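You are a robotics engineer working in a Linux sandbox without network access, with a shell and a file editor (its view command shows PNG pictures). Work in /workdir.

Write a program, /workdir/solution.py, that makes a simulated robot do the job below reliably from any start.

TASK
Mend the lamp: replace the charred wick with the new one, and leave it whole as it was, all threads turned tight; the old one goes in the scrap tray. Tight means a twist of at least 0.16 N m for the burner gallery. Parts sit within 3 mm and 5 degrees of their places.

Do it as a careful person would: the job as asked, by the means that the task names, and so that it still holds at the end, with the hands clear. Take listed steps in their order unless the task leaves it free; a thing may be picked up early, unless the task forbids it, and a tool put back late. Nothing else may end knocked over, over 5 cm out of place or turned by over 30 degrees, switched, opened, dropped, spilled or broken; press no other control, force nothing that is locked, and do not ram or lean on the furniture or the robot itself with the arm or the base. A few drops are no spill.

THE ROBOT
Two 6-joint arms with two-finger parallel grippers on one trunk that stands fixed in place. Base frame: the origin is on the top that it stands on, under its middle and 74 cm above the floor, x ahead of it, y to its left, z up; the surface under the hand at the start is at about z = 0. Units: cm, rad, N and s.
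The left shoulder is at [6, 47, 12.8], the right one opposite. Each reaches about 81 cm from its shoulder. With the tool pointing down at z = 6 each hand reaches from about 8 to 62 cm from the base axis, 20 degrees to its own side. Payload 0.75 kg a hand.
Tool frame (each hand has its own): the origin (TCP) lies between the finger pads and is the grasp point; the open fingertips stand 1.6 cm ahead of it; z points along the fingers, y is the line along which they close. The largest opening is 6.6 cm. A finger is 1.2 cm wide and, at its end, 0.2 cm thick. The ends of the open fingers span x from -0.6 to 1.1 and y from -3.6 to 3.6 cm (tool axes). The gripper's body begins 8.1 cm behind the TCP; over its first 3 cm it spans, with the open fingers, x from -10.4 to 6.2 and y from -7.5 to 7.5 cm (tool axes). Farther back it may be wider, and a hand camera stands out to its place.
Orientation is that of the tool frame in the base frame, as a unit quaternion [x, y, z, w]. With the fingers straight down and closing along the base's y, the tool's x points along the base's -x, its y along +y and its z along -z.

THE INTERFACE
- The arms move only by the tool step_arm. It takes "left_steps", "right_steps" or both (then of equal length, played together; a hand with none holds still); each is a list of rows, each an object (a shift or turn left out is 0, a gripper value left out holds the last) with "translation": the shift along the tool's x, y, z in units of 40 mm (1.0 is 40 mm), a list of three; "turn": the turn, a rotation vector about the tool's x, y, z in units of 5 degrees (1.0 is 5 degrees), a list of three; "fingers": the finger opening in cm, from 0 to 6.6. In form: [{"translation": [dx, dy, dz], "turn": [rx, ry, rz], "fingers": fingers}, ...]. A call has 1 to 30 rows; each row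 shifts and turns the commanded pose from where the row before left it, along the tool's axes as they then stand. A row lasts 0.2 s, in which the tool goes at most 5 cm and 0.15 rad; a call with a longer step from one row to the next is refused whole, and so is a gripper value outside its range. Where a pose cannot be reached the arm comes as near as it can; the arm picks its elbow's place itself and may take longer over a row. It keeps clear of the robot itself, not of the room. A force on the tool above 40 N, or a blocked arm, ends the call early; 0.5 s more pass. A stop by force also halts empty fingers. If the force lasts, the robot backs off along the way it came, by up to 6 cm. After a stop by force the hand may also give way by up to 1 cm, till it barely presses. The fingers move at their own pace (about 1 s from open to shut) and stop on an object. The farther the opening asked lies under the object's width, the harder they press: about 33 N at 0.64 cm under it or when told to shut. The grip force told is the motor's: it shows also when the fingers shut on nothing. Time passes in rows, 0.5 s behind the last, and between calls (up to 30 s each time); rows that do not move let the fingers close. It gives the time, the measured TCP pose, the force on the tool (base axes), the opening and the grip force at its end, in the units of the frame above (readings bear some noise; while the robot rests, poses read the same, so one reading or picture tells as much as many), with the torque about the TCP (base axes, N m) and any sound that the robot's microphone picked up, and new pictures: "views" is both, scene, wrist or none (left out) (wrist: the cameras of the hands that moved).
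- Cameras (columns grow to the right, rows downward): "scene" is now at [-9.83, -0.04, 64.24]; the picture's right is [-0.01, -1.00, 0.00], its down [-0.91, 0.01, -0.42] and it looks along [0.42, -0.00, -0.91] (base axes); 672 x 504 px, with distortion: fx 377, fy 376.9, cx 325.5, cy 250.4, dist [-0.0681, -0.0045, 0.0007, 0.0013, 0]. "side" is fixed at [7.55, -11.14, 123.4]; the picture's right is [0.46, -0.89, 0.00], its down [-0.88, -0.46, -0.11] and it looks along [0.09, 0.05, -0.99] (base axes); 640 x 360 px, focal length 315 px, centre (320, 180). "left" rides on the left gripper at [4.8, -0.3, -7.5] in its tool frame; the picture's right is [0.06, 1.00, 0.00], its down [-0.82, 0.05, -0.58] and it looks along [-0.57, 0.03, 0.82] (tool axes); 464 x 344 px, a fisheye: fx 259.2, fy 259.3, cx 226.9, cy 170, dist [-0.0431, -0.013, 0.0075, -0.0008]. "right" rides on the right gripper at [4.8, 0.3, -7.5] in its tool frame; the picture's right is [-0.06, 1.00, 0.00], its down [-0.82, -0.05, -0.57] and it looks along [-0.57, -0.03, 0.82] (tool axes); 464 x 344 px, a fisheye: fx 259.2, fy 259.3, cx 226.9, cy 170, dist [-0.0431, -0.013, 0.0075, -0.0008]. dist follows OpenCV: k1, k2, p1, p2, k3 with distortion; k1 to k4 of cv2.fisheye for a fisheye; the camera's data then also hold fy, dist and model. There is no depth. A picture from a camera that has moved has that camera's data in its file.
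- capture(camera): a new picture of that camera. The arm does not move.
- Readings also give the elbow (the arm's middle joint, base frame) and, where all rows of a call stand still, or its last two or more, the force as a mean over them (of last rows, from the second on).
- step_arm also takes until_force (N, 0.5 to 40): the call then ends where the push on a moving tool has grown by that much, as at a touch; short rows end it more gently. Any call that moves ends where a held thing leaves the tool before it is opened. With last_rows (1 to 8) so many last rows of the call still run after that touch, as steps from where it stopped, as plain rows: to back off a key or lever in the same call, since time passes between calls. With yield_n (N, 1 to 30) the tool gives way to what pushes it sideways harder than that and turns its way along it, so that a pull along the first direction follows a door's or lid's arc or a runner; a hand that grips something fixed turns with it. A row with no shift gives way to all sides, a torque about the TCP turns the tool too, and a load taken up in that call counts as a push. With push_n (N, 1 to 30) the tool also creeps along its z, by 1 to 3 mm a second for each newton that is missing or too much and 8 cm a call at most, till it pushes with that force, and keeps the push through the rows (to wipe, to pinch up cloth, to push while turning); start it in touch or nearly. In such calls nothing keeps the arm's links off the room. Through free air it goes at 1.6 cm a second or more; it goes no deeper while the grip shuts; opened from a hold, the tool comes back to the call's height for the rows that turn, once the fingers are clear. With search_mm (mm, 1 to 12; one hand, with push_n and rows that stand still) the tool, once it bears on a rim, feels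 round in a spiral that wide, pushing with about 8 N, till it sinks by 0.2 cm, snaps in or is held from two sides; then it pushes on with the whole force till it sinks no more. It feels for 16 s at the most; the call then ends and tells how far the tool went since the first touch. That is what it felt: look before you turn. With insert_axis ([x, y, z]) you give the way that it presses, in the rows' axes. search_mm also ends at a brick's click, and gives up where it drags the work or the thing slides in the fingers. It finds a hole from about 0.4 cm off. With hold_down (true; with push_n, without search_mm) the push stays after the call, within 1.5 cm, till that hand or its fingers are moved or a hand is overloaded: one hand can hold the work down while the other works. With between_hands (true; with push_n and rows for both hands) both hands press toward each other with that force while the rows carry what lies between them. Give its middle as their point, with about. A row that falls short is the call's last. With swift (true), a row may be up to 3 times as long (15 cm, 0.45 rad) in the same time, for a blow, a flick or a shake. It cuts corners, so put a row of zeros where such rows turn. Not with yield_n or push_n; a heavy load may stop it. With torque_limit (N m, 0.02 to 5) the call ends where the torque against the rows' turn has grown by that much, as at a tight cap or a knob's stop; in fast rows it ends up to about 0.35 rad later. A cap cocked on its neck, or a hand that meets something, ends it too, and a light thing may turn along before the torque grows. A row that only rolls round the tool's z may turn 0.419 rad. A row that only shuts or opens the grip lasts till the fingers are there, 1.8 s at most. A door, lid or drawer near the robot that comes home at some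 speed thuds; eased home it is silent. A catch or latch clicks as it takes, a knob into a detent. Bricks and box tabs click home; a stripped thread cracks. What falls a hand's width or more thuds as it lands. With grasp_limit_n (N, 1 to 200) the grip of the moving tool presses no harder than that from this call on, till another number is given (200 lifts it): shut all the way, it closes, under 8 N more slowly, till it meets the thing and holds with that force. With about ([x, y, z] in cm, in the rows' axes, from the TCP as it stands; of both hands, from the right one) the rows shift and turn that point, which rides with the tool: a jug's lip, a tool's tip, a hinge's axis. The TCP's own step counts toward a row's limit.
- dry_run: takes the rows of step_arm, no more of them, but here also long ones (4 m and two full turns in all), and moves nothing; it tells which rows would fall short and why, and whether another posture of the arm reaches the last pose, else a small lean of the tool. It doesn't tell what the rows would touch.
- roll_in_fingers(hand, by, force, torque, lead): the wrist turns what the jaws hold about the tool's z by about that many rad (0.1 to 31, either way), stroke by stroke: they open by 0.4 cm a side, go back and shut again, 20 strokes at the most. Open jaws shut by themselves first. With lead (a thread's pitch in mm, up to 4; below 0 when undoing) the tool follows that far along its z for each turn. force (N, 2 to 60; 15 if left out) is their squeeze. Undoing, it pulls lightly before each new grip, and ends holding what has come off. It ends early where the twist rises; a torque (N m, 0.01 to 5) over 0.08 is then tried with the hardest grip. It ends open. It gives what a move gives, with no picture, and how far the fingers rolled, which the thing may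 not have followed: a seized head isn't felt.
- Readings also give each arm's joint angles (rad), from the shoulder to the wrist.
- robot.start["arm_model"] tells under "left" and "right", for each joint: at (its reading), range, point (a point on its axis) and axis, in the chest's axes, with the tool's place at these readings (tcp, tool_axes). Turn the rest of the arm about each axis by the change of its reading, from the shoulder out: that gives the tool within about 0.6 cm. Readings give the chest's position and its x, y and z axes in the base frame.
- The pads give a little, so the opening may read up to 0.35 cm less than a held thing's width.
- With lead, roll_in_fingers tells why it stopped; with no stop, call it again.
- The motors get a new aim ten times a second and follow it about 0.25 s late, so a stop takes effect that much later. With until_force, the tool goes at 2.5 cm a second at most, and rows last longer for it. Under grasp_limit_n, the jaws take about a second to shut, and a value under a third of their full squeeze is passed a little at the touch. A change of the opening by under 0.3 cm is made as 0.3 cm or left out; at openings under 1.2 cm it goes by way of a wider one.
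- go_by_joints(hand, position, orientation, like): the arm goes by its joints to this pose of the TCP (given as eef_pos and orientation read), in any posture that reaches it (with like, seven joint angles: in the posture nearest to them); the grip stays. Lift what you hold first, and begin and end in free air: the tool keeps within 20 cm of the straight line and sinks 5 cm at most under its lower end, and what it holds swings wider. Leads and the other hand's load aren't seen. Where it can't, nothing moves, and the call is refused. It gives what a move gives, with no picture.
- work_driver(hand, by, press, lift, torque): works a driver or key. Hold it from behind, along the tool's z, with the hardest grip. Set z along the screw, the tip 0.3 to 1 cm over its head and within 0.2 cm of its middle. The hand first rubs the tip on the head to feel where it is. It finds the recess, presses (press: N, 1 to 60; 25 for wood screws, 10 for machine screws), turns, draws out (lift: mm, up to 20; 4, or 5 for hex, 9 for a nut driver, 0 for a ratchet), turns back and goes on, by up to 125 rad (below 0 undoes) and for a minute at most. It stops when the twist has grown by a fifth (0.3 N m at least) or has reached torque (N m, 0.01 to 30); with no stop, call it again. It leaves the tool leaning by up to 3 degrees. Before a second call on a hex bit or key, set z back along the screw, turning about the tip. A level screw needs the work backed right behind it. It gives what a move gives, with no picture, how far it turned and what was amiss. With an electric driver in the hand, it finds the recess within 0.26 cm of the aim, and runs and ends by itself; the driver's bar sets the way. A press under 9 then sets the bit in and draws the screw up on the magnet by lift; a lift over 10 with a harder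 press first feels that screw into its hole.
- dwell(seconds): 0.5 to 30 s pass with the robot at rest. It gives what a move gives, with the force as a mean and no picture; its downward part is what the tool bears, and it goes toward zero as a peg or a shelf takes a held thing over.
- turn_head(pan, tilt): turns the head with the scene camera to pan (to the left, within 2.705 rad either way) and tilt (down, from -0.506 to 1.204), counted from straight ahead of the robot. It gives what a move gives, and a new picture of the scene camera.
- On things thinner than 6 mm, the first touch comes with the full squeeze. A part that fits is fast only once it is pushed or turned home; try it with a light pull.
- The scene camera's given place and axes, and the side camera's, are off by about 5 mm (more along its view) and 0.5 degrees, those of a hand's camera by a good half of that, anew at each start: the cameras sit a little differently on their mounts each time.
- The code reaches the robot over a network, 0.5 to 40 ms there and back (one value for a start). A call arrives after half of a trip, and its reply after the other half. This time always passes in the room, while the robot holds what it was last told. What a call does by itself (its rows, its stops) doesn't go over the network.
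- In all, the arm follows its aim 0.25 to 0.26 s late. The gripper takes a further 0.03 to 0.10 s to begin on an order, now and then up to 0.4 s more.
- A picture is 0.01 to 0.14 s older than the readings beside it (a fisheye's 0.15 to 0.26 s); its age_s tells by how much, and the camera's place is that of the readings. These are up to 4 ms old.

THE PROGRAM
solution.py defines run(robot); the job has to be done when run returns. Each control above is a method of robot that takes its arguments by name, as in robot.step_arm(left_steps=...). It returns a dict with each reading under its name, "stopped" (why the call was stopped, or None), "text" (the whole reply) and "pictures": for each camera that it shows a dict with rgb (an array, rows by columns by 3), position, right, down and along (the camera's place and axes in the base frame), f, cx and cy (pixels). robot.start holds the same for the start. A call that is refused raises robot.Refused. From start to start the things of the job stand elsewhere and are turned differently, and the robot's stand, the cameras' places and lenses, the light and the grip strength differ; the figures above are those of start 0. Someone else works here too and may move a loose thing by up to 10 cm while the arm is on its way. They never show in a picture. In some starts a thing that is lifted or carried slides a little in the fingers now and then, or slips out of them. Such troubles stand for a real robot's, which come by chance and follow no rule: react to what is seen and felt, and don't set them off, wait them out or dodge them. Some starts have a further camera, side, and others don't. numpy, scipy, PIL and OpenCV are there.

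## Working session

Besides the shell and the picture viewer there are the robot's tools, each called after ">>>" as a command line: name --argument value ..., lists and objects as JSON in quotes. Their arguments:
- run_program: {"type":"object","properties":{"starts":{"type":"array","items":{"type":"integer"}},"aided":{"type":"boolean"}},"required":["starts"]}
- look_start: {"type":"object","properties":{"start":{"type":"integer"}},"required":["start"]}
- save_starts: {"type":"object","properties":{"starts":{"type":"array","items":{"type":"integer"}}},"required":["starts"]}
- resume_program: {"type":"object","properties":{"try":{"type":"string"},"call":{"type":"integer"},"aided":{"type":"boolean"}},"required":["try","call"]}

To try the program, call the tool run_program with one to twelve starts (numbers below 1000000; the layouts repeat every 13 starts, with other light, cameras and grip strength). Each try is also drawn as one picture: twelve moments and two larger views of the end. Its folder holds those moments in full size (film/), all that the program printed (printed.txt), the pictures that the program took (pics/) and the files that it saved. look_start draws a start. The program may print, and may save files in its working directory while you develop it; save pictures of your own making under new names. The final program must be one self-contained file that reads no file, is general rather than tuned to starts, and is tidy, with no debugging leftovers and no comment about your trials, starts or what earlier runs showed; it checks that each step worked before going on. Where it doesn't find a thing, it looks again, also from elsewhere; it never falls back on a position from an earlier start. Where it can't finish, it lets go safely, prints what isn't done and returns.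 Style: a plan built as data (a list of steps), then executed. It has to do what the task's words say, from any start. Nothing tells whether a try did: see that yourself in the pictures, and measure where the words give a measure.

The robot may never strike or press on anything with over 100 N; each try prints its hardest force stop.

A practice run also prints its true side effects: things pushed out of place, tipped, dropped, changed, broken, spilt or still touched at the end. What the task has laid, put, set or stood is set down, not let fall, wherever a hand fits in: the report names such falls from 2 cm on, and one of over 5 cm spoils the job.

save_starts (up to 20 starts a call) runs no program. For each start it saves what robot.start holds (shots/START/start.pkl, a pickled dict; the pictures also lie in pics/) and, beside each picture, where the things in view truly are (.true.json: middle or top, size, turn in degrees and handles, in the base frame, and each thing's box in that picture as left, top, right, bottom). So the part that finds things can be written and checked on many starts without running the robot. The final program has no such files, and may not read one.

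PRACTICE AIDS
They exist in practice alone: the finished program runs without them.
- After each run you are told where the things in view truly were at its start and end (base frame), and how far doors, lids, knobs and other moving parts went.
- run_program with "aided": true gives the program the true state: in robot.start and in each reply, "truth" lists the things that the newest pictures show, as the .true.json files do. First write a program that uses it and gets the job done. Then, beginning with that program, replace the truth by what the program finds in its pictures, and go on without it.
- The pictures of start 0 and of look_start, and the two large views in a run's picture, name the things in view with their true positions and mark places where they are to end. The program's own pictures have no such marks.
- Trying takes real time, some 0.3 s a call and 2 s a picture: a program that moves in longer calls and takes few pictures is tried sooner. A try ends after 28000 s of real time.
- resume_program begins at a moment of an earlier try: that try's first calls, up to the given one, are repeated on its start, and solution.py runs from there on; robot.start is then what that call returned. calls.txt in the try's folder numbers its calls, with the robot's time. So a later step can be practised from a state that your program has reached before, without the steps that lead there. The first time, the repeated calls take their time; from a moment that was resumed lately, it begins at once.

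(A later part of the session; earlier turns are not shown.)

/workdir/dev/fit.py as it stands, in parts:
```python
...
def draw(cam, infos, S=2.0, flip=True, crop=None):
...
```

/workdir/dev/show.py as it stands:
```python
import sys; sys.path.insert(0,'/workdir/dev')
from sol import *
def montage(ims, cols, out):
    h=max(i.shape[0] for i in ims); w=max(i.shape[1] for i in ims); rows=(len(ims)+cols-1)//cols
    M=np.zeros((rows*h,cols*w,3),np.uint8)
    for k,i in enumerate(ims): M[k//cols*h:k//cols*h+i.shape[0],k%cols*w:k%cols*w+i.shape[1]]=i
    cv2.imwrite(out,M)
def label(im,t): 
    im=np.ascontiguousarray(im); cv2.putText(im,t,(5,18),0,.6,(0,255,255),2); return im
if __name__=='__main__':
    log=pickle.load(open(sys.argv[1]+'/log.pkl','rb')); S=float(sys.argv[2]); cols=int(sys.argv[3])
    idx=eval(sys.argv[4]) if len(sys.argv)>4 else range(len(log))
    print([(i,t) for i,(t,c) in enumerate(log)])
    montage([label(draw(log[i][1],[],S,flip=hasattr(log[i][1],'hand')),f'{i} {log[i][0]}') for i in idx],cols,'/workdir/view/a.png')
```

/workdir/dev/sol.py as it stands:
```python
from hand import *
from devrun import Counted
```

```bash
cd /workdir; cat dev/e5.py dev/e6.py dev/e10.py dev/e18.py dev/e21.py dev/e22.py dev/e24.py dev/e25.py; ls runs; cat start0/pics/000_scene.json; ls shots/0 shots/0/pics; cat shots/0/pics/*scene.true.json
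```

```text
G = np.array([0.3, 0, 1.0])
def run(robot):
    robot = Counted(robot)
    truth = {t['name']: t for t in robot.start['truth']}
    lamp = np.array(truth['lamp base']['centre'])*[1, 1, 0]
    L, Rt = Hand(robot, 'left'), Hand(robot, 'right')
    S = dict(hands=(L, Rt), lamp=lamp)
    try:
        for h, s in ((Rt, 1), (L, -1)):
            az = h.heading(lamp); u = np.array([np.cos(np.radians(az)), np.sin(np.radians(az)), 0])
            for i, (back, z, lean, roll) in enumerate([(17, 29, 5, 0), (14, 17, 20, 0), (11, 27, 25, 0), (7, 30, 12, 30), (4, 30, 12, -30)]):
                h.move(lamp-u*back+UP*z, tool_R(az, lean, roll), tries=1)
                cam = h.look('calib')
                if i == 0:
                    h.mount = fit_mount(h.name, [(cam, h.width)]); print('mount', h.mount[0])
                    cam.p, cam.R = h.cam_pose(h.q, h.offset); cam.mask = finger_mask(cam, h.mount, h.width)
                p, ax, info = locate(cam, LAMP, lamp, 60 if i == 0 else 24)
                print('lamp', p+18*ax, ax[:2]*57.3, info['n'], info['share'])
                h.views.append((h.q, info['t']+18*info['R'][:, 2], info['R'][:, 2], lamp+18*UP)); h.calibrate()
            h.move(lamp-u*24+UP*30, tool_R(az, 10), tries=1)
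        save_state(robot, 'calib', S)
        h = L; az = h.heading(lamp); R = tool_R(az, 25)
        h.move(lamp+UP*28-R @ G, R, tol=.2)
        p, ax, info = locate(h.look('pre'), LAMP, lamp, 10); print('lamp', p+21*ax, ax[:2]*57.3, info['n'], info['share'])
        h.move(p+23.5*ax-R @ G, R, tol=.08, step=1)
        p, ax, info = locate(h.look('pre'), LAMP, lamp, 10); print('lamp', p+21*ax, ax[:2]*57.3, info['n'], info['share'])
        h.move(p+20.9*ax-R @ G, R, tol=.08, step=.5)
        h.look('at'); h.fingers(0, 20); h.look('shut')
        for z in (22, 24, 27, 30, 33.5):
            h.move(p+z*ax-R @ G, R, tol=.15, step=.7)
            if z in (24, 33.5): h.look('lifted'); print([t for t in h.r['truth'] if 'shade' in t['name']])
        spot = np.array([32., 32, 0])
        R = tool_R(h.heading(spot), 25)
        h.move(lamp+[6, 16, 33.5]-R @ G, tool_R(az, 25)); h.move(spot+UP*11-R @ G, R, tol=.2); h.look('over')
        h.move(spot+UP*7.7-R @ G, R, tol=.15, step=.5); h.fingers(6.6); h.look('down')
        h.move(spot+UP*14-R @ G, R); h.look('left')
        h.move(spot+UP*28-R @ G, R)
        save_state(robot, 'shade', S)
        h = Rt; az = h.heading(lamp); u = np.array([np.cos(np.radians(az)), np.sin(np.radians(az)), 0])
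        for back, z, lean in [(14, 27, 5), (13, 19, 25), (16, 12, 35), (12, 22, 40), (5, 29, 5), (0, 28, 5)]:
            h.move(lamp-u*back+UP*z, tool_R(az, lean), tries=1); h.look('chimney')
        h.move(lamp-u*24+UP*30, tool_R(az, 10), tries=1)
        save_state(robot, 'looked', S)
    finally:
        dump()
def tr(h, *names):
    for t in h.r.get('truth') or []:
        if any(n in t['name'] for n in names): print('      truth', t['name'], t.get('centre'), 'yaw', t.get('yaw'), 'tilt', t.get('tilt'), t.get('size'))
BARE = Shape(BASE, RING, RIM)
def run(robot):
    robot, S = load_state(robot, '/workdir/runs/007_start0/state_looked.pkl')
    L, Rt = S['hands']; lamp = S['lamp']
    try:
        h = L; az = h.heading(lamp); R = tool_R(az, 20); G = np.array([0.3, 0, 0.5])
        u = np.array([np.cos(np.radians(az)), np.sin(np.radians(az)), 0])
        h.move(lamp-5*u+UP*29, R, tol=.3); h.move(lamp+UP*28-R @ G, R, tol=.2)
        p, ax, info = locate(h.look('pre'), BARE, lamp, 10); print('lamp', p+21*ax, ax[:2]*57.3, info['n'], info['share'])
        p = p+22*ax-22*UP
        h.move(p+UP*23-R @ G, R, tol=.08, step=.7)
        h.look('at'); h.fingers(0, 12); h.look('shut')
        for z in (24, 26, 29.5):
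            h.move(p+z*UP-R @ G, R, tol=.15, step=.5)
            h.look('lifted'); tr(h, 'chimney', 'base')
        spot = np.array([32., 16, 0])
        h.move(spot+UP*29.5-R @ G, R)
        R = tool_R(h.heading(spot), 20)
        h.move(spot+UP*14-R @ G, R, tol=.2); h.look('over')
        h.move(spot+UP*11.8-R @ G, R, tol=.15, step=.5); h.fingers(6.6); h.look('down'); tr(h, 'chimney')
        h.move(spot+UP*18-R @ G, R); h.look('left')
        h.move(spot+UP*28-R @ G, R)
        save_state(robot, 'chimney', S)
        for back, z, lean in [(10, 17, 30), (7, 19, 10), (2, 20, 10)]:
            h.move(lamp-u*back+UP*z, tool_R(az, lean), tries=1); h.look('spreader')
        R = tool_R(az, 10); G = np.array([0.35, 0, 1.0])
        h.move(p+UP*15-R @ G, R, tol=.08, step=.7)
        h.look('at'); h.fingers(0, 12); h.look('shut')
        for z in (16, 17.5, 20):
            h.move(p+z*UP-R @ G, R, tol=.15, step=.5)
            h.look('lifted'); tr(h, 'spreader', 'base')
        holder = np.array([14.5, 20, 0]); R = tool_R(h.heading(holder), 10)
        h.move(holder+UP*20-R @ G, R)
        h.move(holder+UP*8-R @ G, R, tol=.1); h.look('holder')
        h.move(holder+UP*5-R @ G, R, tol=.1); h.look('holder'); tr(h, 'spreader', 'holder')
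        save_state(robot, 'spreader', S)
        h = Rt; az = h.heading(lamp); u = np.array([np.cos(np.radians(az)), np.sin(np.radians(az)), 0])
        for back, z, lean in [(12, 13, 35), (10, 17, 30), (7, 19, 10), (2, 19, 10), (0, 17, 0)]:
            h.move(lamp-u*back+UP*z, tool_R(az, lean), tries=1); h.look('gallery')
        save_state(robot, 'looked', S)
    finally:
        dump()
BARE = Shape(BASE, RING)
def swing(h, p, R, seed):
    q, err = h.kin.ik(np.array(p, float), R, seed); q = q-h.offset[:6]
    n = int(np.abs(q-h.q).max()/0.05)+1
    print('swing', np.degrees(h.q), np.degrees(q), err)
    h.follow([h.q+(q-h.q)*k/n for k in range(1, n+1)]); print('   got', np.degrees(h.q), h.r['stopped'])
def run(robot):
    robot, S = load_state(robot, '/workdir/runs/008_start0/state_chimney.pkl')
    L, Rt = S['hands']; lamp = S['lamp']
    try:
        h = L; az = h.heading(lamp)-8; u = unit(az); R = tool_R(az, 58); G = np.array([0.886, 0, 1.7])
        h.move(lamp-u*18+UP*24, tool_R(az, 20), tries=1)
        seed = h.q.copy(); seed[3:] = [0, -.5, 0]
        swing(h, lamp-u*14+UP*7-R @ G, R, seed)
        h.move(lamp-u*11+UP*4-R @ G, R, tol=.2)
        p, ax, info = locate(h.look('pre'), BARE, lamp, 20); print('lamp', p+3*ax, ax[:2]*57.3, info['n'], info['share'])
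        p = p+3*ax-3*UP
        h.fingers(0)
        h.move(p-u*5.3+UP*1.8-R @ G, R, tol=.1, step=1)
        Rt.move(lamp-unit(Rt.heading(lamp))*10+[14, 0, 12], tool_R(100, 40), tries=1); Rt.look('hold')
        p0, R0 = h.pose()
        for k in range(9):
            h.step([{'translation': (R0.T @ -UP*.25/4).tolist()}, {}, {}], views='wrist')
            print(k, h.pose()[0]-p0, h.r['left_mean force'], h.width, h.r['stopped']); tr(h, 'base')
        Rt.look('hold')
        save_state(robot, 'held', S)
        h = Rt; az = h.heading(lamp); u = unit(az)
        R = tool_R(az, 10); G = np.array([0.35, 0, 0.7])
        h.move(lamp-u*14+[6, 0, 22], R, tries=1)
        h.move(lamp-u*4+UP*20, R, tries=1)
        p, ax, info = locate(h.look('pre'), BARE, lamp, 10); print('lamp', p+14*ax, ax[:2]*57.3, info['n'], info['share'])
        p = p+14*ax-14*UP; S['p'] = p
        h.move(p+UP*18-R @ G, R, tol=.15); h.move(p+UP*15-R @ G, R, tol=.08, step=.7)
        h.look('at'); h.fingers(0, 200); h.look('shut')
        save_state(robot, 'grip', S)
        p0, R0 = h.pose()
        for k in range(10):
            h.step([{'translation': (R0.T @ UP*.25/4).tolist()}, {}, {}], views='wrist')
            print(k, h.pose()[0]-p0, h.r['right_mean force'], h.r['left_mean force'], h.width, h.r['stopped']); tr(h, 'spreader', 'base')
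        h.look('lifted')
        save_state(robot, 'lifted', S)
    finally:
        dump()
def run(robot):
    robot, S = load_state(robot, '/workdir/runs/019_start0/state_lifted.pkl')
    L, Rt = S['hands']; p = S['p']
    try:
        h = Rt
        spot = np.array([-3., -26, 0]); R = tool_R(h.heading(spot), 0)
        h.move(spot+UP*18, R); h.move(spot+UP*4, R, tol=.2); h.look('over'); h.move(spot+UP*2.4, R, tol=.15, step=.5); h.fingers(6.6); h.look('down'); rep(h, 'down')
        h.move(spot+UP*8, R); h.look('gallery'); h.move(spot+UP*20, R)
        az = h.heading(p); R = tool_R(az, 10); G = np.array([0.35, 0, 0.7])
        h.move(p+UP*20-R @ G, R)
        h.move(p+UP*17-R @ G, R, tol=.1)
        p, ax, info = locate(h.look('pre'), BARE, p, 10); print('lamp', p+13*ax, ax[:2]*57.3, info['n'], info['share'])
        p = p+13*ax-13*UP; S['p'] = p
        h.move(p+UP*13.2-R @ G, R, tol=.08, step=.6)
        h.look('at'); h.fingers(0, 10); h.look('shut')
        for z in (14, 15.5, 18):
            h.move(p+UP*z-R @ G, R, tol=.15, step=.5); h.look('lift'); tr(h, 'charred', 'base')
        tray = np.array([10.9, -23.5, 0]); R = tool_R(h.heading(tray), 0)
        h.move(tray+UP*18-R @ G, R); h.look('tray'); h.move(tray+UP*6-R @ G, R, tol=.2); h.look('tray')
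        h.move(tray+UP*3.3-R @ G, R, tol=.15, step=.5); h.fingers(6.6); h.look('down'); tr(h, 'charred', 'tray')
        h.move(tray+UP*8-R @ G, R); h.look('tray'); h.move(tray+UP*20-R @ G, R)
        u = unit(az)
        for back, z, lean in [(13, 13, 35), (10, 18, 30), (5, 18, 10), (0, 17, 0), (2, 17, 20)]:
            h.move(p-u*back+UP*z, tool_R(az, lean), tries=1); cam = h.look('pipe')
        save_state(robot, 'pipe', S)
        w = np.array([1.2, -15.1, 0]); az = h.heading(w); u = unit(az)
        h.move(w+UP*20-u*6, tool_R(az, 10), tries=1); h.look('new')
        for back, z, lean in [(6, 10, 10), (5, 5, 25), (4, 3, 35), (1, 7, 10), (0, 6, 0)]:
            h.move(w-u*back+UP*z, tool_R(az, lean), tries=1); cam = h.look('new')
        R = tool_R(az, 10)
        h.move(w+UP*6-R @ G, R, tol=.1); h.look('new'); h.move(w+UP*2.8-R @ G, R, tol=.1, step=.6); h.look('at'); h.fingers(0, 10); h.look('shut'); tr(h, 'new')
        h.move(w+UP*19-R @ G, R); h.look('held'); tr(h, 'new')
        R = tool_R(h.heading(p), 10)
        h.move(p+UP*19-R @ G, R, tol=.1); h.look('held'); tr(h, 'new', 'base')
        h.move(p+UP*17.3-R @ G, R, tol=.08); h.look('held'); tr(h, 'new', 'base')
        save_state(robot, 'over', S)
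    finally:
        dump()
def run(robot):
    robot, S = load_state(robot, '/workdir/runs/022_start0/state_over.pkl')
    L, Rt = upgrade(robot, S); p = S['p']
    try:
        h = Rt; p0, R = h.pose(); R = tool_R(h.heading(p), 0)
        for rep_ in range(2):
            h.move(p0+UP*3.5, R, tol=.08); descend(h, p0+UP*3.5, R, -.3, 11, look=False)
        print(h.bias*1e3, h.play*1e3)
        servo(h, 'burner gallery', 16.4, R=R); p0 = h.pose()[0]
        save_state(robot, 'over', S)
        descend(h, p0, R, -.3, 17, 'gallery', 'base')
        save_state(robot, 'on', S)
    finally:
        dump()
def run(robot):
    robot, S = load_state(robot, '/workdir/runs/025_start0/state_on.pkl')
    L, Rt = upgrade(robot, S); p = np.array([17.3, -2.72, 0])
    try:
        h = Rt; az = h.heading(p); h.play = PLAY2.copy(); z = 12.2; tot = 0
        h.move(p+UP*12.3, tool_R(az, 0), tol=.2)
        for stroke in range(5):
            a0 = 0 if stroke == 0 else -150
            if stroke:
                h.fingers(6.6); h.move(p+UP*15.5, tool_R(az, 0, 150), tol=.2)
                for a in (50, -50, -150): h.move(p+UP*15.5, tool_R(az, 0, a), tries=1)
                h.move(p+UP*15, tool_R(az, 0, a0), tol=.08); z = 11.9-tot/360*.2+.2; h.move(p+UP*z, tool_R(az, 0, a0), tol=.1, step=.6); h.look('pre'); rep(h, 'pre'); h.fingers(0, 200)
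                save_state(robot, f's{stroke}', S)
            d = 30 if tot < 900 else 10
            for a in range(a0+d, 151, d):
                tot += d; z -= d/360*.2
                h.follow(h.line(p+UP*(z-.1), tool_R(az, 0, a), 2), hold=2, learn=0, views='wrist'); rep(h, f'{tot}')
                if abs(h.r['right_torque'][2]) > .55: return
    finally:
        dump()
def run(robot):
    robot, S = load_state(robot, '/workdir/runs/026_start0/state_s4.pkl')
    L, Rt = upgrade(robot, S); p = np.array([17.3, -2.72, 0])
    try:
        h = Rt; az = h.heading(p)
        for k in range(32):
            h.step([{'turn': [0, 0, 2/5]}, {}, {}]); h.cmd = h.cmd[0], h.cmd[1] @ Rot.from_euler('z', 2, degrees=True).as_matrix()
            if h.r['right_torque'][2] > .42: break
        h.fingers(6.6); h.move(p+UP*17, h.pose()[1]); h.move(p+UP*17, tool_R(az, 0)); h.look('done')
        s = np.array([35.9, -2.8, 0]); R = tool_R(h.heading(s), 20); G = np.array([0.35, 0, 0.7])
        h.move(s+UP*17-R @ G, R); h.move(s+UP*7-R @ G, R, tol=.1); h.look('spreader')
        h.move(s+UP*2.8-R @ G, R, tol=.1, step=.6); h.look('at'); h.fingers(0, 20); h.look('shut'); tr(h, 'spreader')
        h.move(s+UP*18-R @ G, R); R = tool_R(az, 20); h.move(p+UP*19-R @ G, R, tol=.1); h.look('held')
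        servo(h, 'flame spreader', 16.2, R=R); p0 = h.pose()[0]
        save_state(robot, 'over', S)
        descend(h, p0, R, -.2, 10, 'spreader')
        save_state(robot, 'in', S)
        descend(h, p0-UP*2, R, -.1, 14, 'spreader', learn=0)
    finally:
        dump()
def run(robot):
    robot, S = load_state(robot, '/workdir/runs/029_start0/state_in.pkl')
    L, Rt = upgrade(robot, S); p = np.array([17.3, -2.72, 0])
    try:
        h = Rt; p0, R = h.pose(); h.fingers(0, 200)
        descend(h, p0, R, -.2, 14, 'spreader', learn=0)
        print(h.r['text'], list(h.r))
        h.move(p0, R, tries=1); h.look('x'); tr(h, 'spreader')
        descend(h, p0, R, .1, 5, 'spreader', 'base', learn=0)
    finally:
        dump()
002_start0
003_start0
004_start0
005_start0
005_start3
005_start9
006_start0
007_start0
008_start0
009_start0
010_start0
011_start0
012_start0
013_start0
014_start0
015_start0
015_start21
015_start4
016_start0
017_start0
018_start0
019_start0
020_start0
021_start0
022_start0
023_start0
024_start0
025_start0
026_start0
027_start0
028_start0
029_start0
030_start0
{"position": [-9.83, -0.04, 64.24], "right": [-0.0076, -1.0, 0.0], "down": [-0.9091, 0.0069, -0.4165], "along": [0.4165, -0.0032, -0.9091], "f": 377.0, "cx": 325.5, "cy": 250.4, "fy": 376.9, "dist": [-0.0681, -0.0045, 0.0007, 0.0013, 0], "model": "radial", "age_s": 0.117}shots/0:
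pics
start.pkl

shots/0/pics:
000_left.json
000_left.png
000_left.true.json
000_right.json
000_right.png
000_right.true.json
000_scene.json
000_scene.png
000_scene.true.json
000_side.json
000_side.png
000_side.true.json
{"time_s": 0.0, "things": [{"name": "lamp base", "centre": [17.8, -1.2, 7.0], "size": [16.5, 16.5, 14.0], "yaw": -109.0, "tilt": 0, "foot_top_z": [0.0, 14.0], "box": [276, 184, 385, 294]}, {"name": "new wick", "centre": [1.2, -15.1, 1.8], "size": [3.9, 3.7, 3.6], "yaw": -102.0, "tilt": 0, "foot_top_z": [0.0, 3.6], "box": [403, 339, 429, 364]}, {"name": "lamp chimney", "centre": [17.8, -1.2, 17.9], "size": [5.9, 5.9, 13.5], "yaw": -109.0, "tilt": 0, "foot_top_z": [11.2, 24.7], "box": [314, 173, 348, 218]}, {"name": "lamp shade", "centre": [17.8, -1.2, 17.3], "size": [15.2, 15.2, 8.2], "yaw": -109.0, "tilt": 0, "foot_top_z": [13.2, 21.4], "box": [281, 180, 380, 275]}, {"name": "flame spreader", "centre": [17.8, -1.2, 13.9], "size": [3.6, 3.6, 3.3], "yaw": -109.0, "tilt": 0, "foot_top_z": [12.2, 15.5], "box": [323, 212, 341, 218]}, {"name": "scrap", "top": [10.9, -23.5, 0.4], "size": [12.4, 9.4], "yaw": -89.0}, {"name": "leaflet", "centre": [38.3, -39.1, 13.3], "size": [42.0, 19.3, 26.5], "yaw": -102.0, "tilt": 0, "foot_top_z": [0.0, 26.5], "box": [403, 21, 693, 229]}, {"name": "scrap tray", "centre": [10.9, -23.5, 1.1], "size": [13.0, 10.0, 2.2], "yaw": -89.0, "tilt": 0, "foot_top_z": [0.0, 2.2], "box": [418, 265, 501, 324]}]}
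```

View /workdir/start0/pics/000_scene.png

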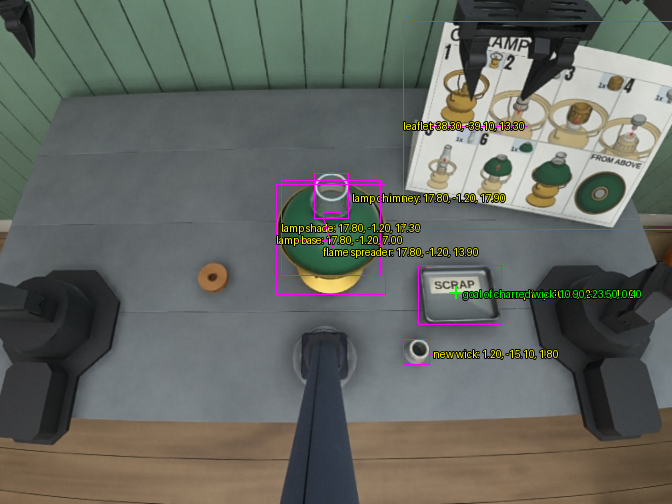

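```bash
cd /workdir; python3 dev/show.py runs/021_start0 1.0 4 "[0,1,2,3,4,5,6,7,13,14,15,16,17,19,20,22]"
```

```text
[(0, 'over'), (1, 'down'), (2, 'gallery'), (3, 'pre'), (4, 'at'), (5, 'shut'), (6, 'lift'), (7, 'lift'), (8, 'lift'), (9, 'tray'), (10, 'tray'), (11, 'down'), (12, 'tray'), (13, 'pipe'), (14, 'pipe'), (15, 'pipe'), (16, 'pipe'), (17, 'pipe'), (18, 'new'), (19, 'new'), (20, 'new'), (21, 'new'), (22, 'new'), (23, 'new'), (24, 'new'), (25, 'at'), (26, 'shut'), (27, 'held'), (28, 'held'), (29, 'held')]
```

View /workdir/view/a.png

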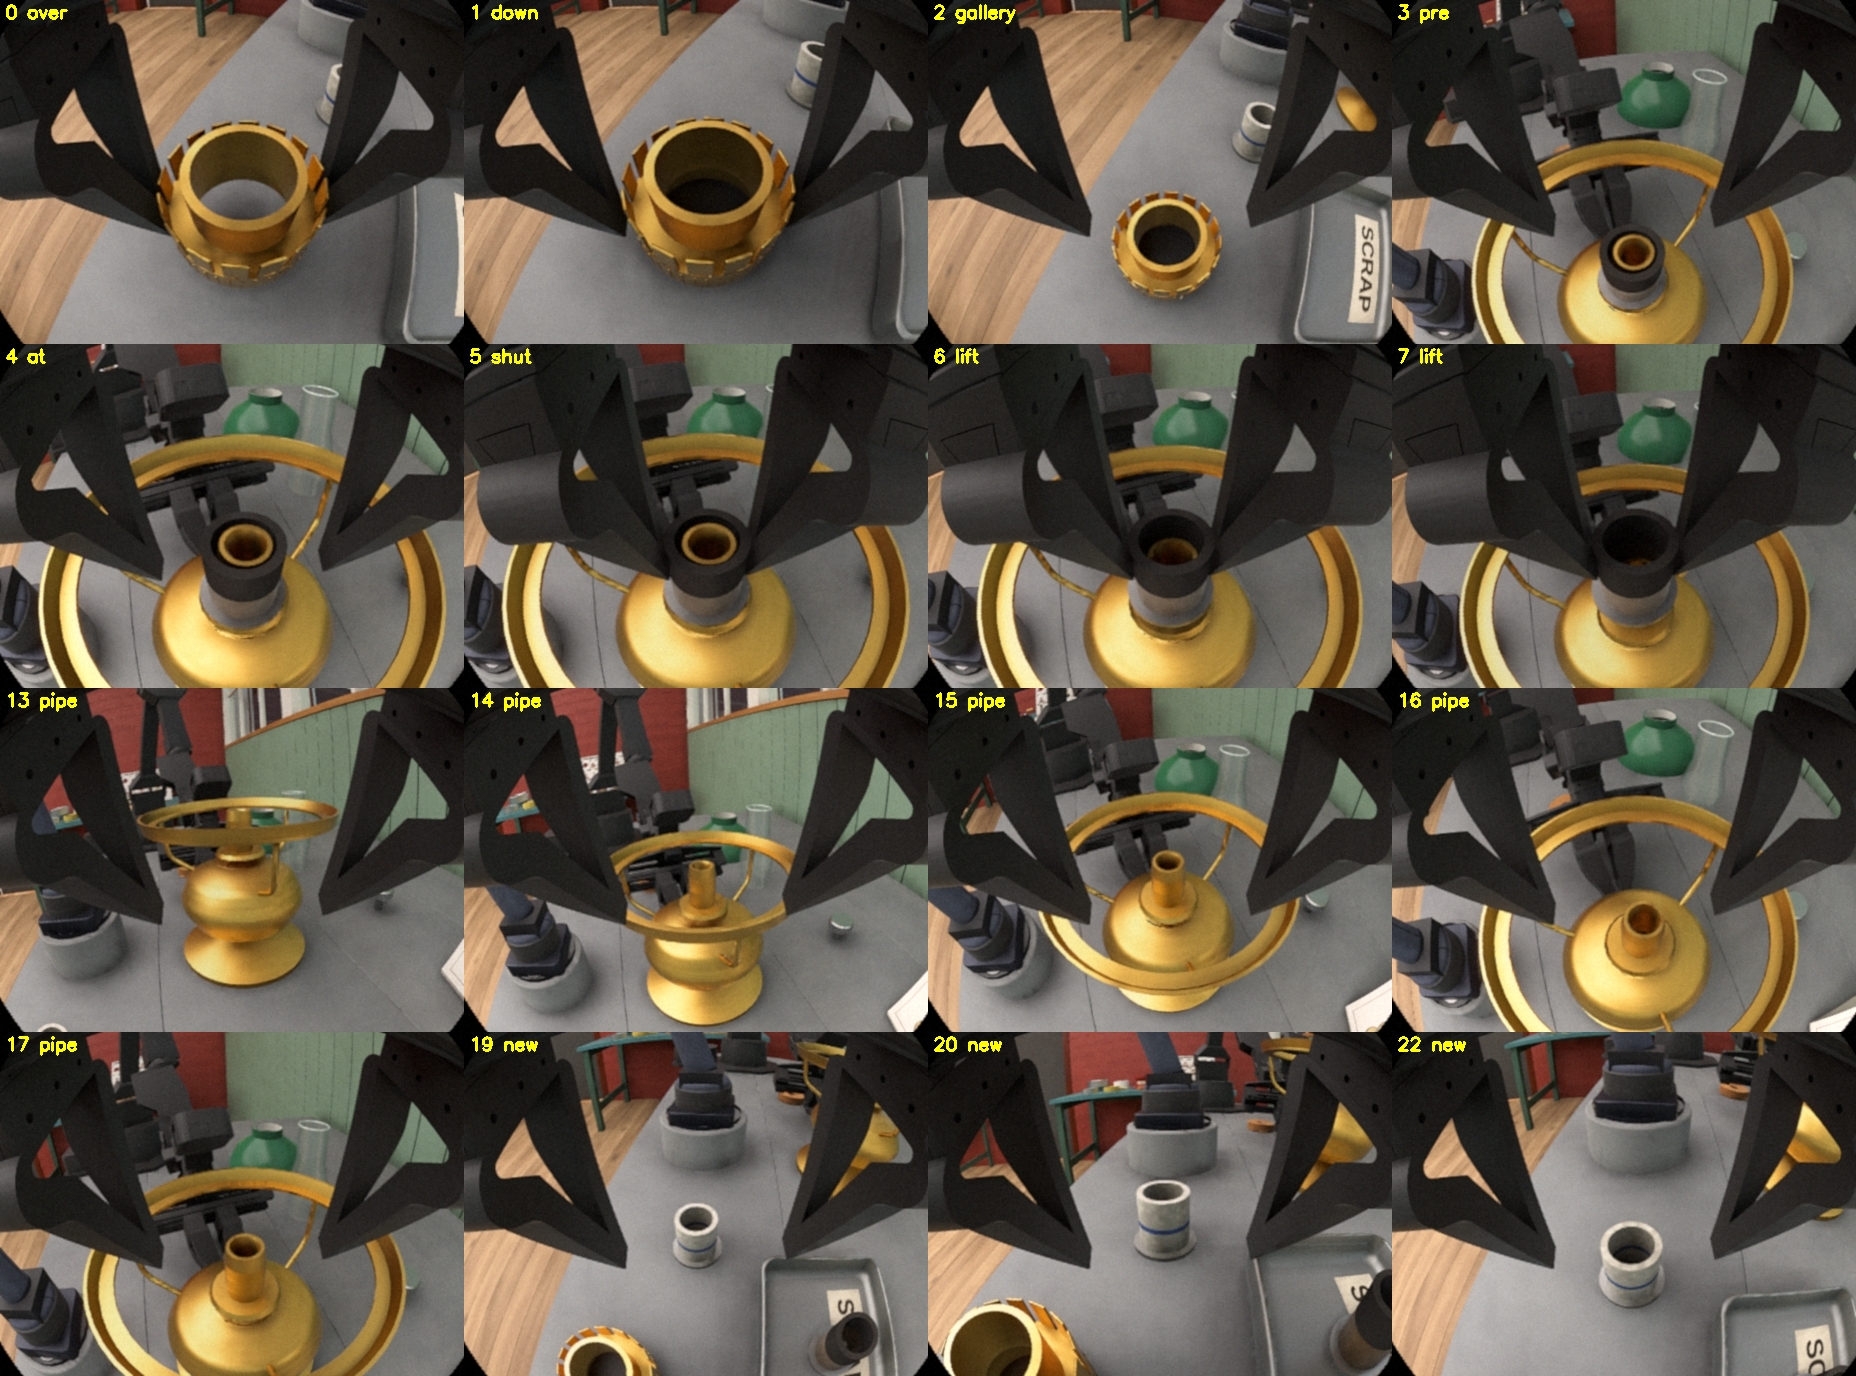

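```bash
cd /workdir; cat > dev/mix.py <<'E'
import sys; sys.path.insert(0,'/workdir/dev')
from show import *
import glob
def L(run): return pickle.load(open(glob.glob(f'/workdir/runs/{run:03d}_*')[0]+'/log.pkl','rb'))
if __name__=='__main__':
    ims=[]
    for run,idx in eval(sys.argv[3]):
        log=L(run)
        for i in idx: ims.append(label(draw(log[i][1],[],float(sys.argv[1]),flip=hasattr(log[i][1],'hand')),f'{run}/{i} {log[i][0]}'))
    montage(ims,int(sys.argv[2]),'/workdir/view/a.png')
E
python3 - <<'E'
import sys; sys.path.insert(0,'/workdir/dev')
from mix import *
for r in (7,8,12,13,14,16,17,18,19,22,25,26,29,30):
    try: print(r,[(i,t) for i,(t,c) in enumerate(L(r))])
    except Exception as e: print(r,e)
E
```

```text
7 [(0, 'calib'), (1, 'calib'), (2, 'calib'), (3, 'calib'), (4, 'calib'), (5, 'calib'), (6, 'calib'), (7, 'calib'), (8, 'calib'), (9, 'calib'), (10, 'pre'), (11, 'pre'), (12, 'at'), (13, 'shut'), (14, 'lifted'), (15, 'lifted'), (16, 'over'), (17, 'down'), (18, 'left'), (19, 'chimney'), (20, 'chimney'), (21, 'chimney'), (22, 'chimney'), (23, 'chimney'), (24, 'chimney')]
8 [(0, 'pre'), (1, 'at'), (2, 'shut'), (3, 'lifted'), (4, 'lifted'), (5, 'lifted'), (6, 'over'), (7, 'down'), (8, 'left'), (9, 'spreader'), (10, 'spreader'), (11, 'spreader'), (12, 'at'), (13, 'shut'), (14, 'lifted'), (15, 'lifted'), (16, 'lifted'), (17, 'holder'), (18, 'holder'), (19, 'gallery'), (20, 'gallery'), (21, 'gallery'), (22, 'gallery'), (23, 'gallery')]
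12 [(0, 'hand'), (1, 'hand'), (2, 'hand'), (3, 'hand')]
13 [(0, 'pre'), (1, 'hold'), (2, 'hold'), (3, 'pre'), (4, 'at'), (5, 'shut'), (6, 'lifted')]
14 [(0, 'loose'), (1, 'out'), (2, 'side'), (3, 'spreader'), (4, 'dropped'), (5, 'dropped'), (6, 'gallery'), (7, 'gallery'), (8, 'gallery')]
16 [(0, 'pre'), (1, 'at'), (2, 'shut'), (3, 'roll'), (4, 'roll'), (5, 'roll')]
17 [(0, 'pre'), (1, 'pull'), (2, 'pre'), (3, 'pull'), (4, 'pre'), (5, 'pull')]
18 [(0, 'pre'), (1, 'pre'), (2, 'pre'), (3, 'pre'), (4, 'lift'), (5, 'lift'), (6, 'lift'), (7, 'over'), (8, 'down'), (9, 'gallery'), (10, 'gallery'), (11, 'gallery'), (12, 'wick'), (13, 'wick'), (14, 'wick'), (15, 'wick'), (16, 'wick')]
19 [(0, 'pre'), (1, 'at'), (2, 'shut'), (3, 'lift'), (4, 'lift'), (5, 'lift'), (6, 'lift'), (7, 'over'), (8, 'down'), (9, 'gallery'), (10, 'gallery'), (11, 'gallery'), (12, 'wick'), (13, 'wick'), (14, 'wick'), (15, 'wick'), (16, 'wick')]
22 [(0, 'servo'), (1, 'servo'), (2, 'servo'), (3, 'in'), (4, 'released'), (5, 'wick'), (6, 'gallery'), (7, 'at'), (8, 'shut'), (9, 'servo'), (10, 'servo'), (11, 'servo'), (12, 'x')]
25 [(0, 'servo'), (1, 'servo')]
26 [(0, 'pre'), (1, 'pre'), (2, 'pre'), (3, 'pre')]
29 [(0, 'done'), (1, 'spreader'), (2, 'at'), (3, 'shut'), (4, 'held'), (5, 'servo'), (6, 'servo')]
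30 [(0, 'x')]
```

```bash
cd /workdir; python3 dev/mix.py 1.0 4 "[(7,[13,14,16,18]),(8,[0,2,4,5,7,9,11]),(14,[1]),(29,[0,1,3,4])]"
```

```text
(no output)
```

View /workdir/view/a.png

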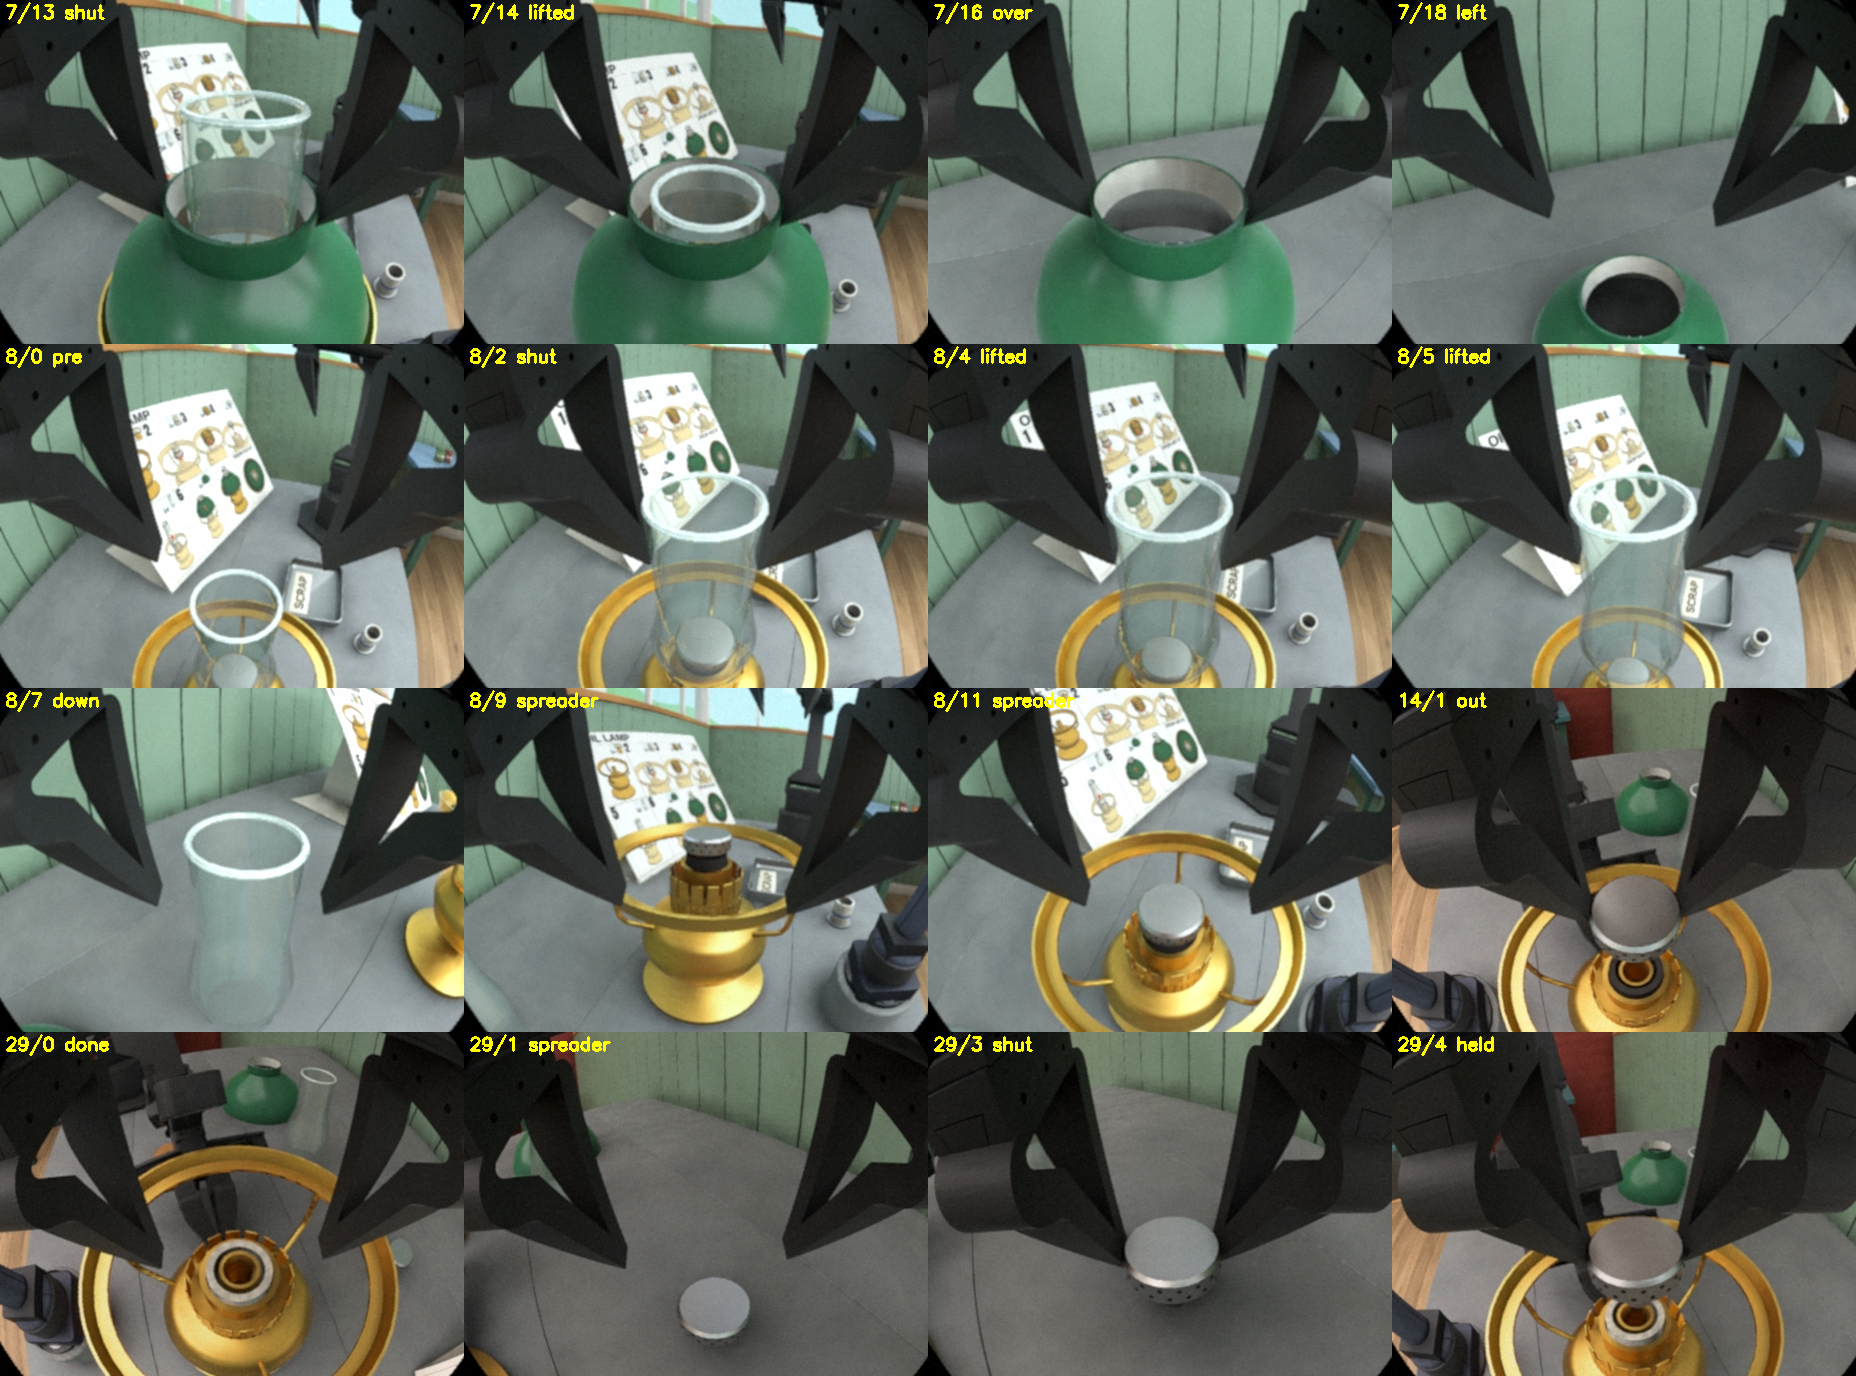

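```bash
cd /workdir; python3 - <<'E'
import sys; sys.path.insert(0,'/workdir/dev')
from mix import *
import json,glob
sizes={}
for s in range(13):
    for f in glob.glob(f'shots/{s}/pics/*.true.json'):
        for t in json.load(open(f))['things']:
            sizes.setdefault(t['name'],set()).add((tuple(t['size']),tuple(t.get('foot_top_z',()))))
for k,v in sizes.items(): print(k,v)
def crop(run,i,cx,cy,h,S):
    c=L(run)[i][1]; im=c.rgb[::-1,::-1,::-1]; y0=max(cy-h,0); im=im[y0:cy+h,cx-h:cx+h]
    im=(255*(im/255.)**0.8).astype(np.uint8)
    return label(cv2.resize(im,None,fx=S,fy=S,interpolation=cv2.INTER_CUBIC),f'{run}/{i}')
ims=[crop(21,13,240,190,110,2.7),crop(8,9,243,185,55,5.4),crop(21,1,245,205,100,3),crop(21,20,236,188,50,6),crop(29,3,243,230,60,5),crop(21,17,245,235,75,4)]
montage(ims,3,'view/a.png')
E
```

```text
lamp base {((16.5, 16.5, 14.0), (0.0, 14.0))}
new wick {((3.9, 3.7, 3.6), (0.0, 3.6))}
lamp chimney {((5.9, 5.9, 13.5), (11.2, 24.7))}
lamp shade {((15.2, 15.2, 8.2), (13.2, 21.4))}
flame spreader {((3.6, 3.6, 3.3), (12.2, 15.5))}
scrap {((12.4, 9.4), ())}
leaflet {((42.0, 19.3, 26.5), (0.0, 26.5))}
scrap tray {((13.0, 10.0, 2.2), (0.0, 2.2))}
burner gallery {((5.8, 5.8, 4.0), (9.2, 13.2))}
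wooden holder {((5.2, 5.2, 1.6), (0.0, 1.6))}
```

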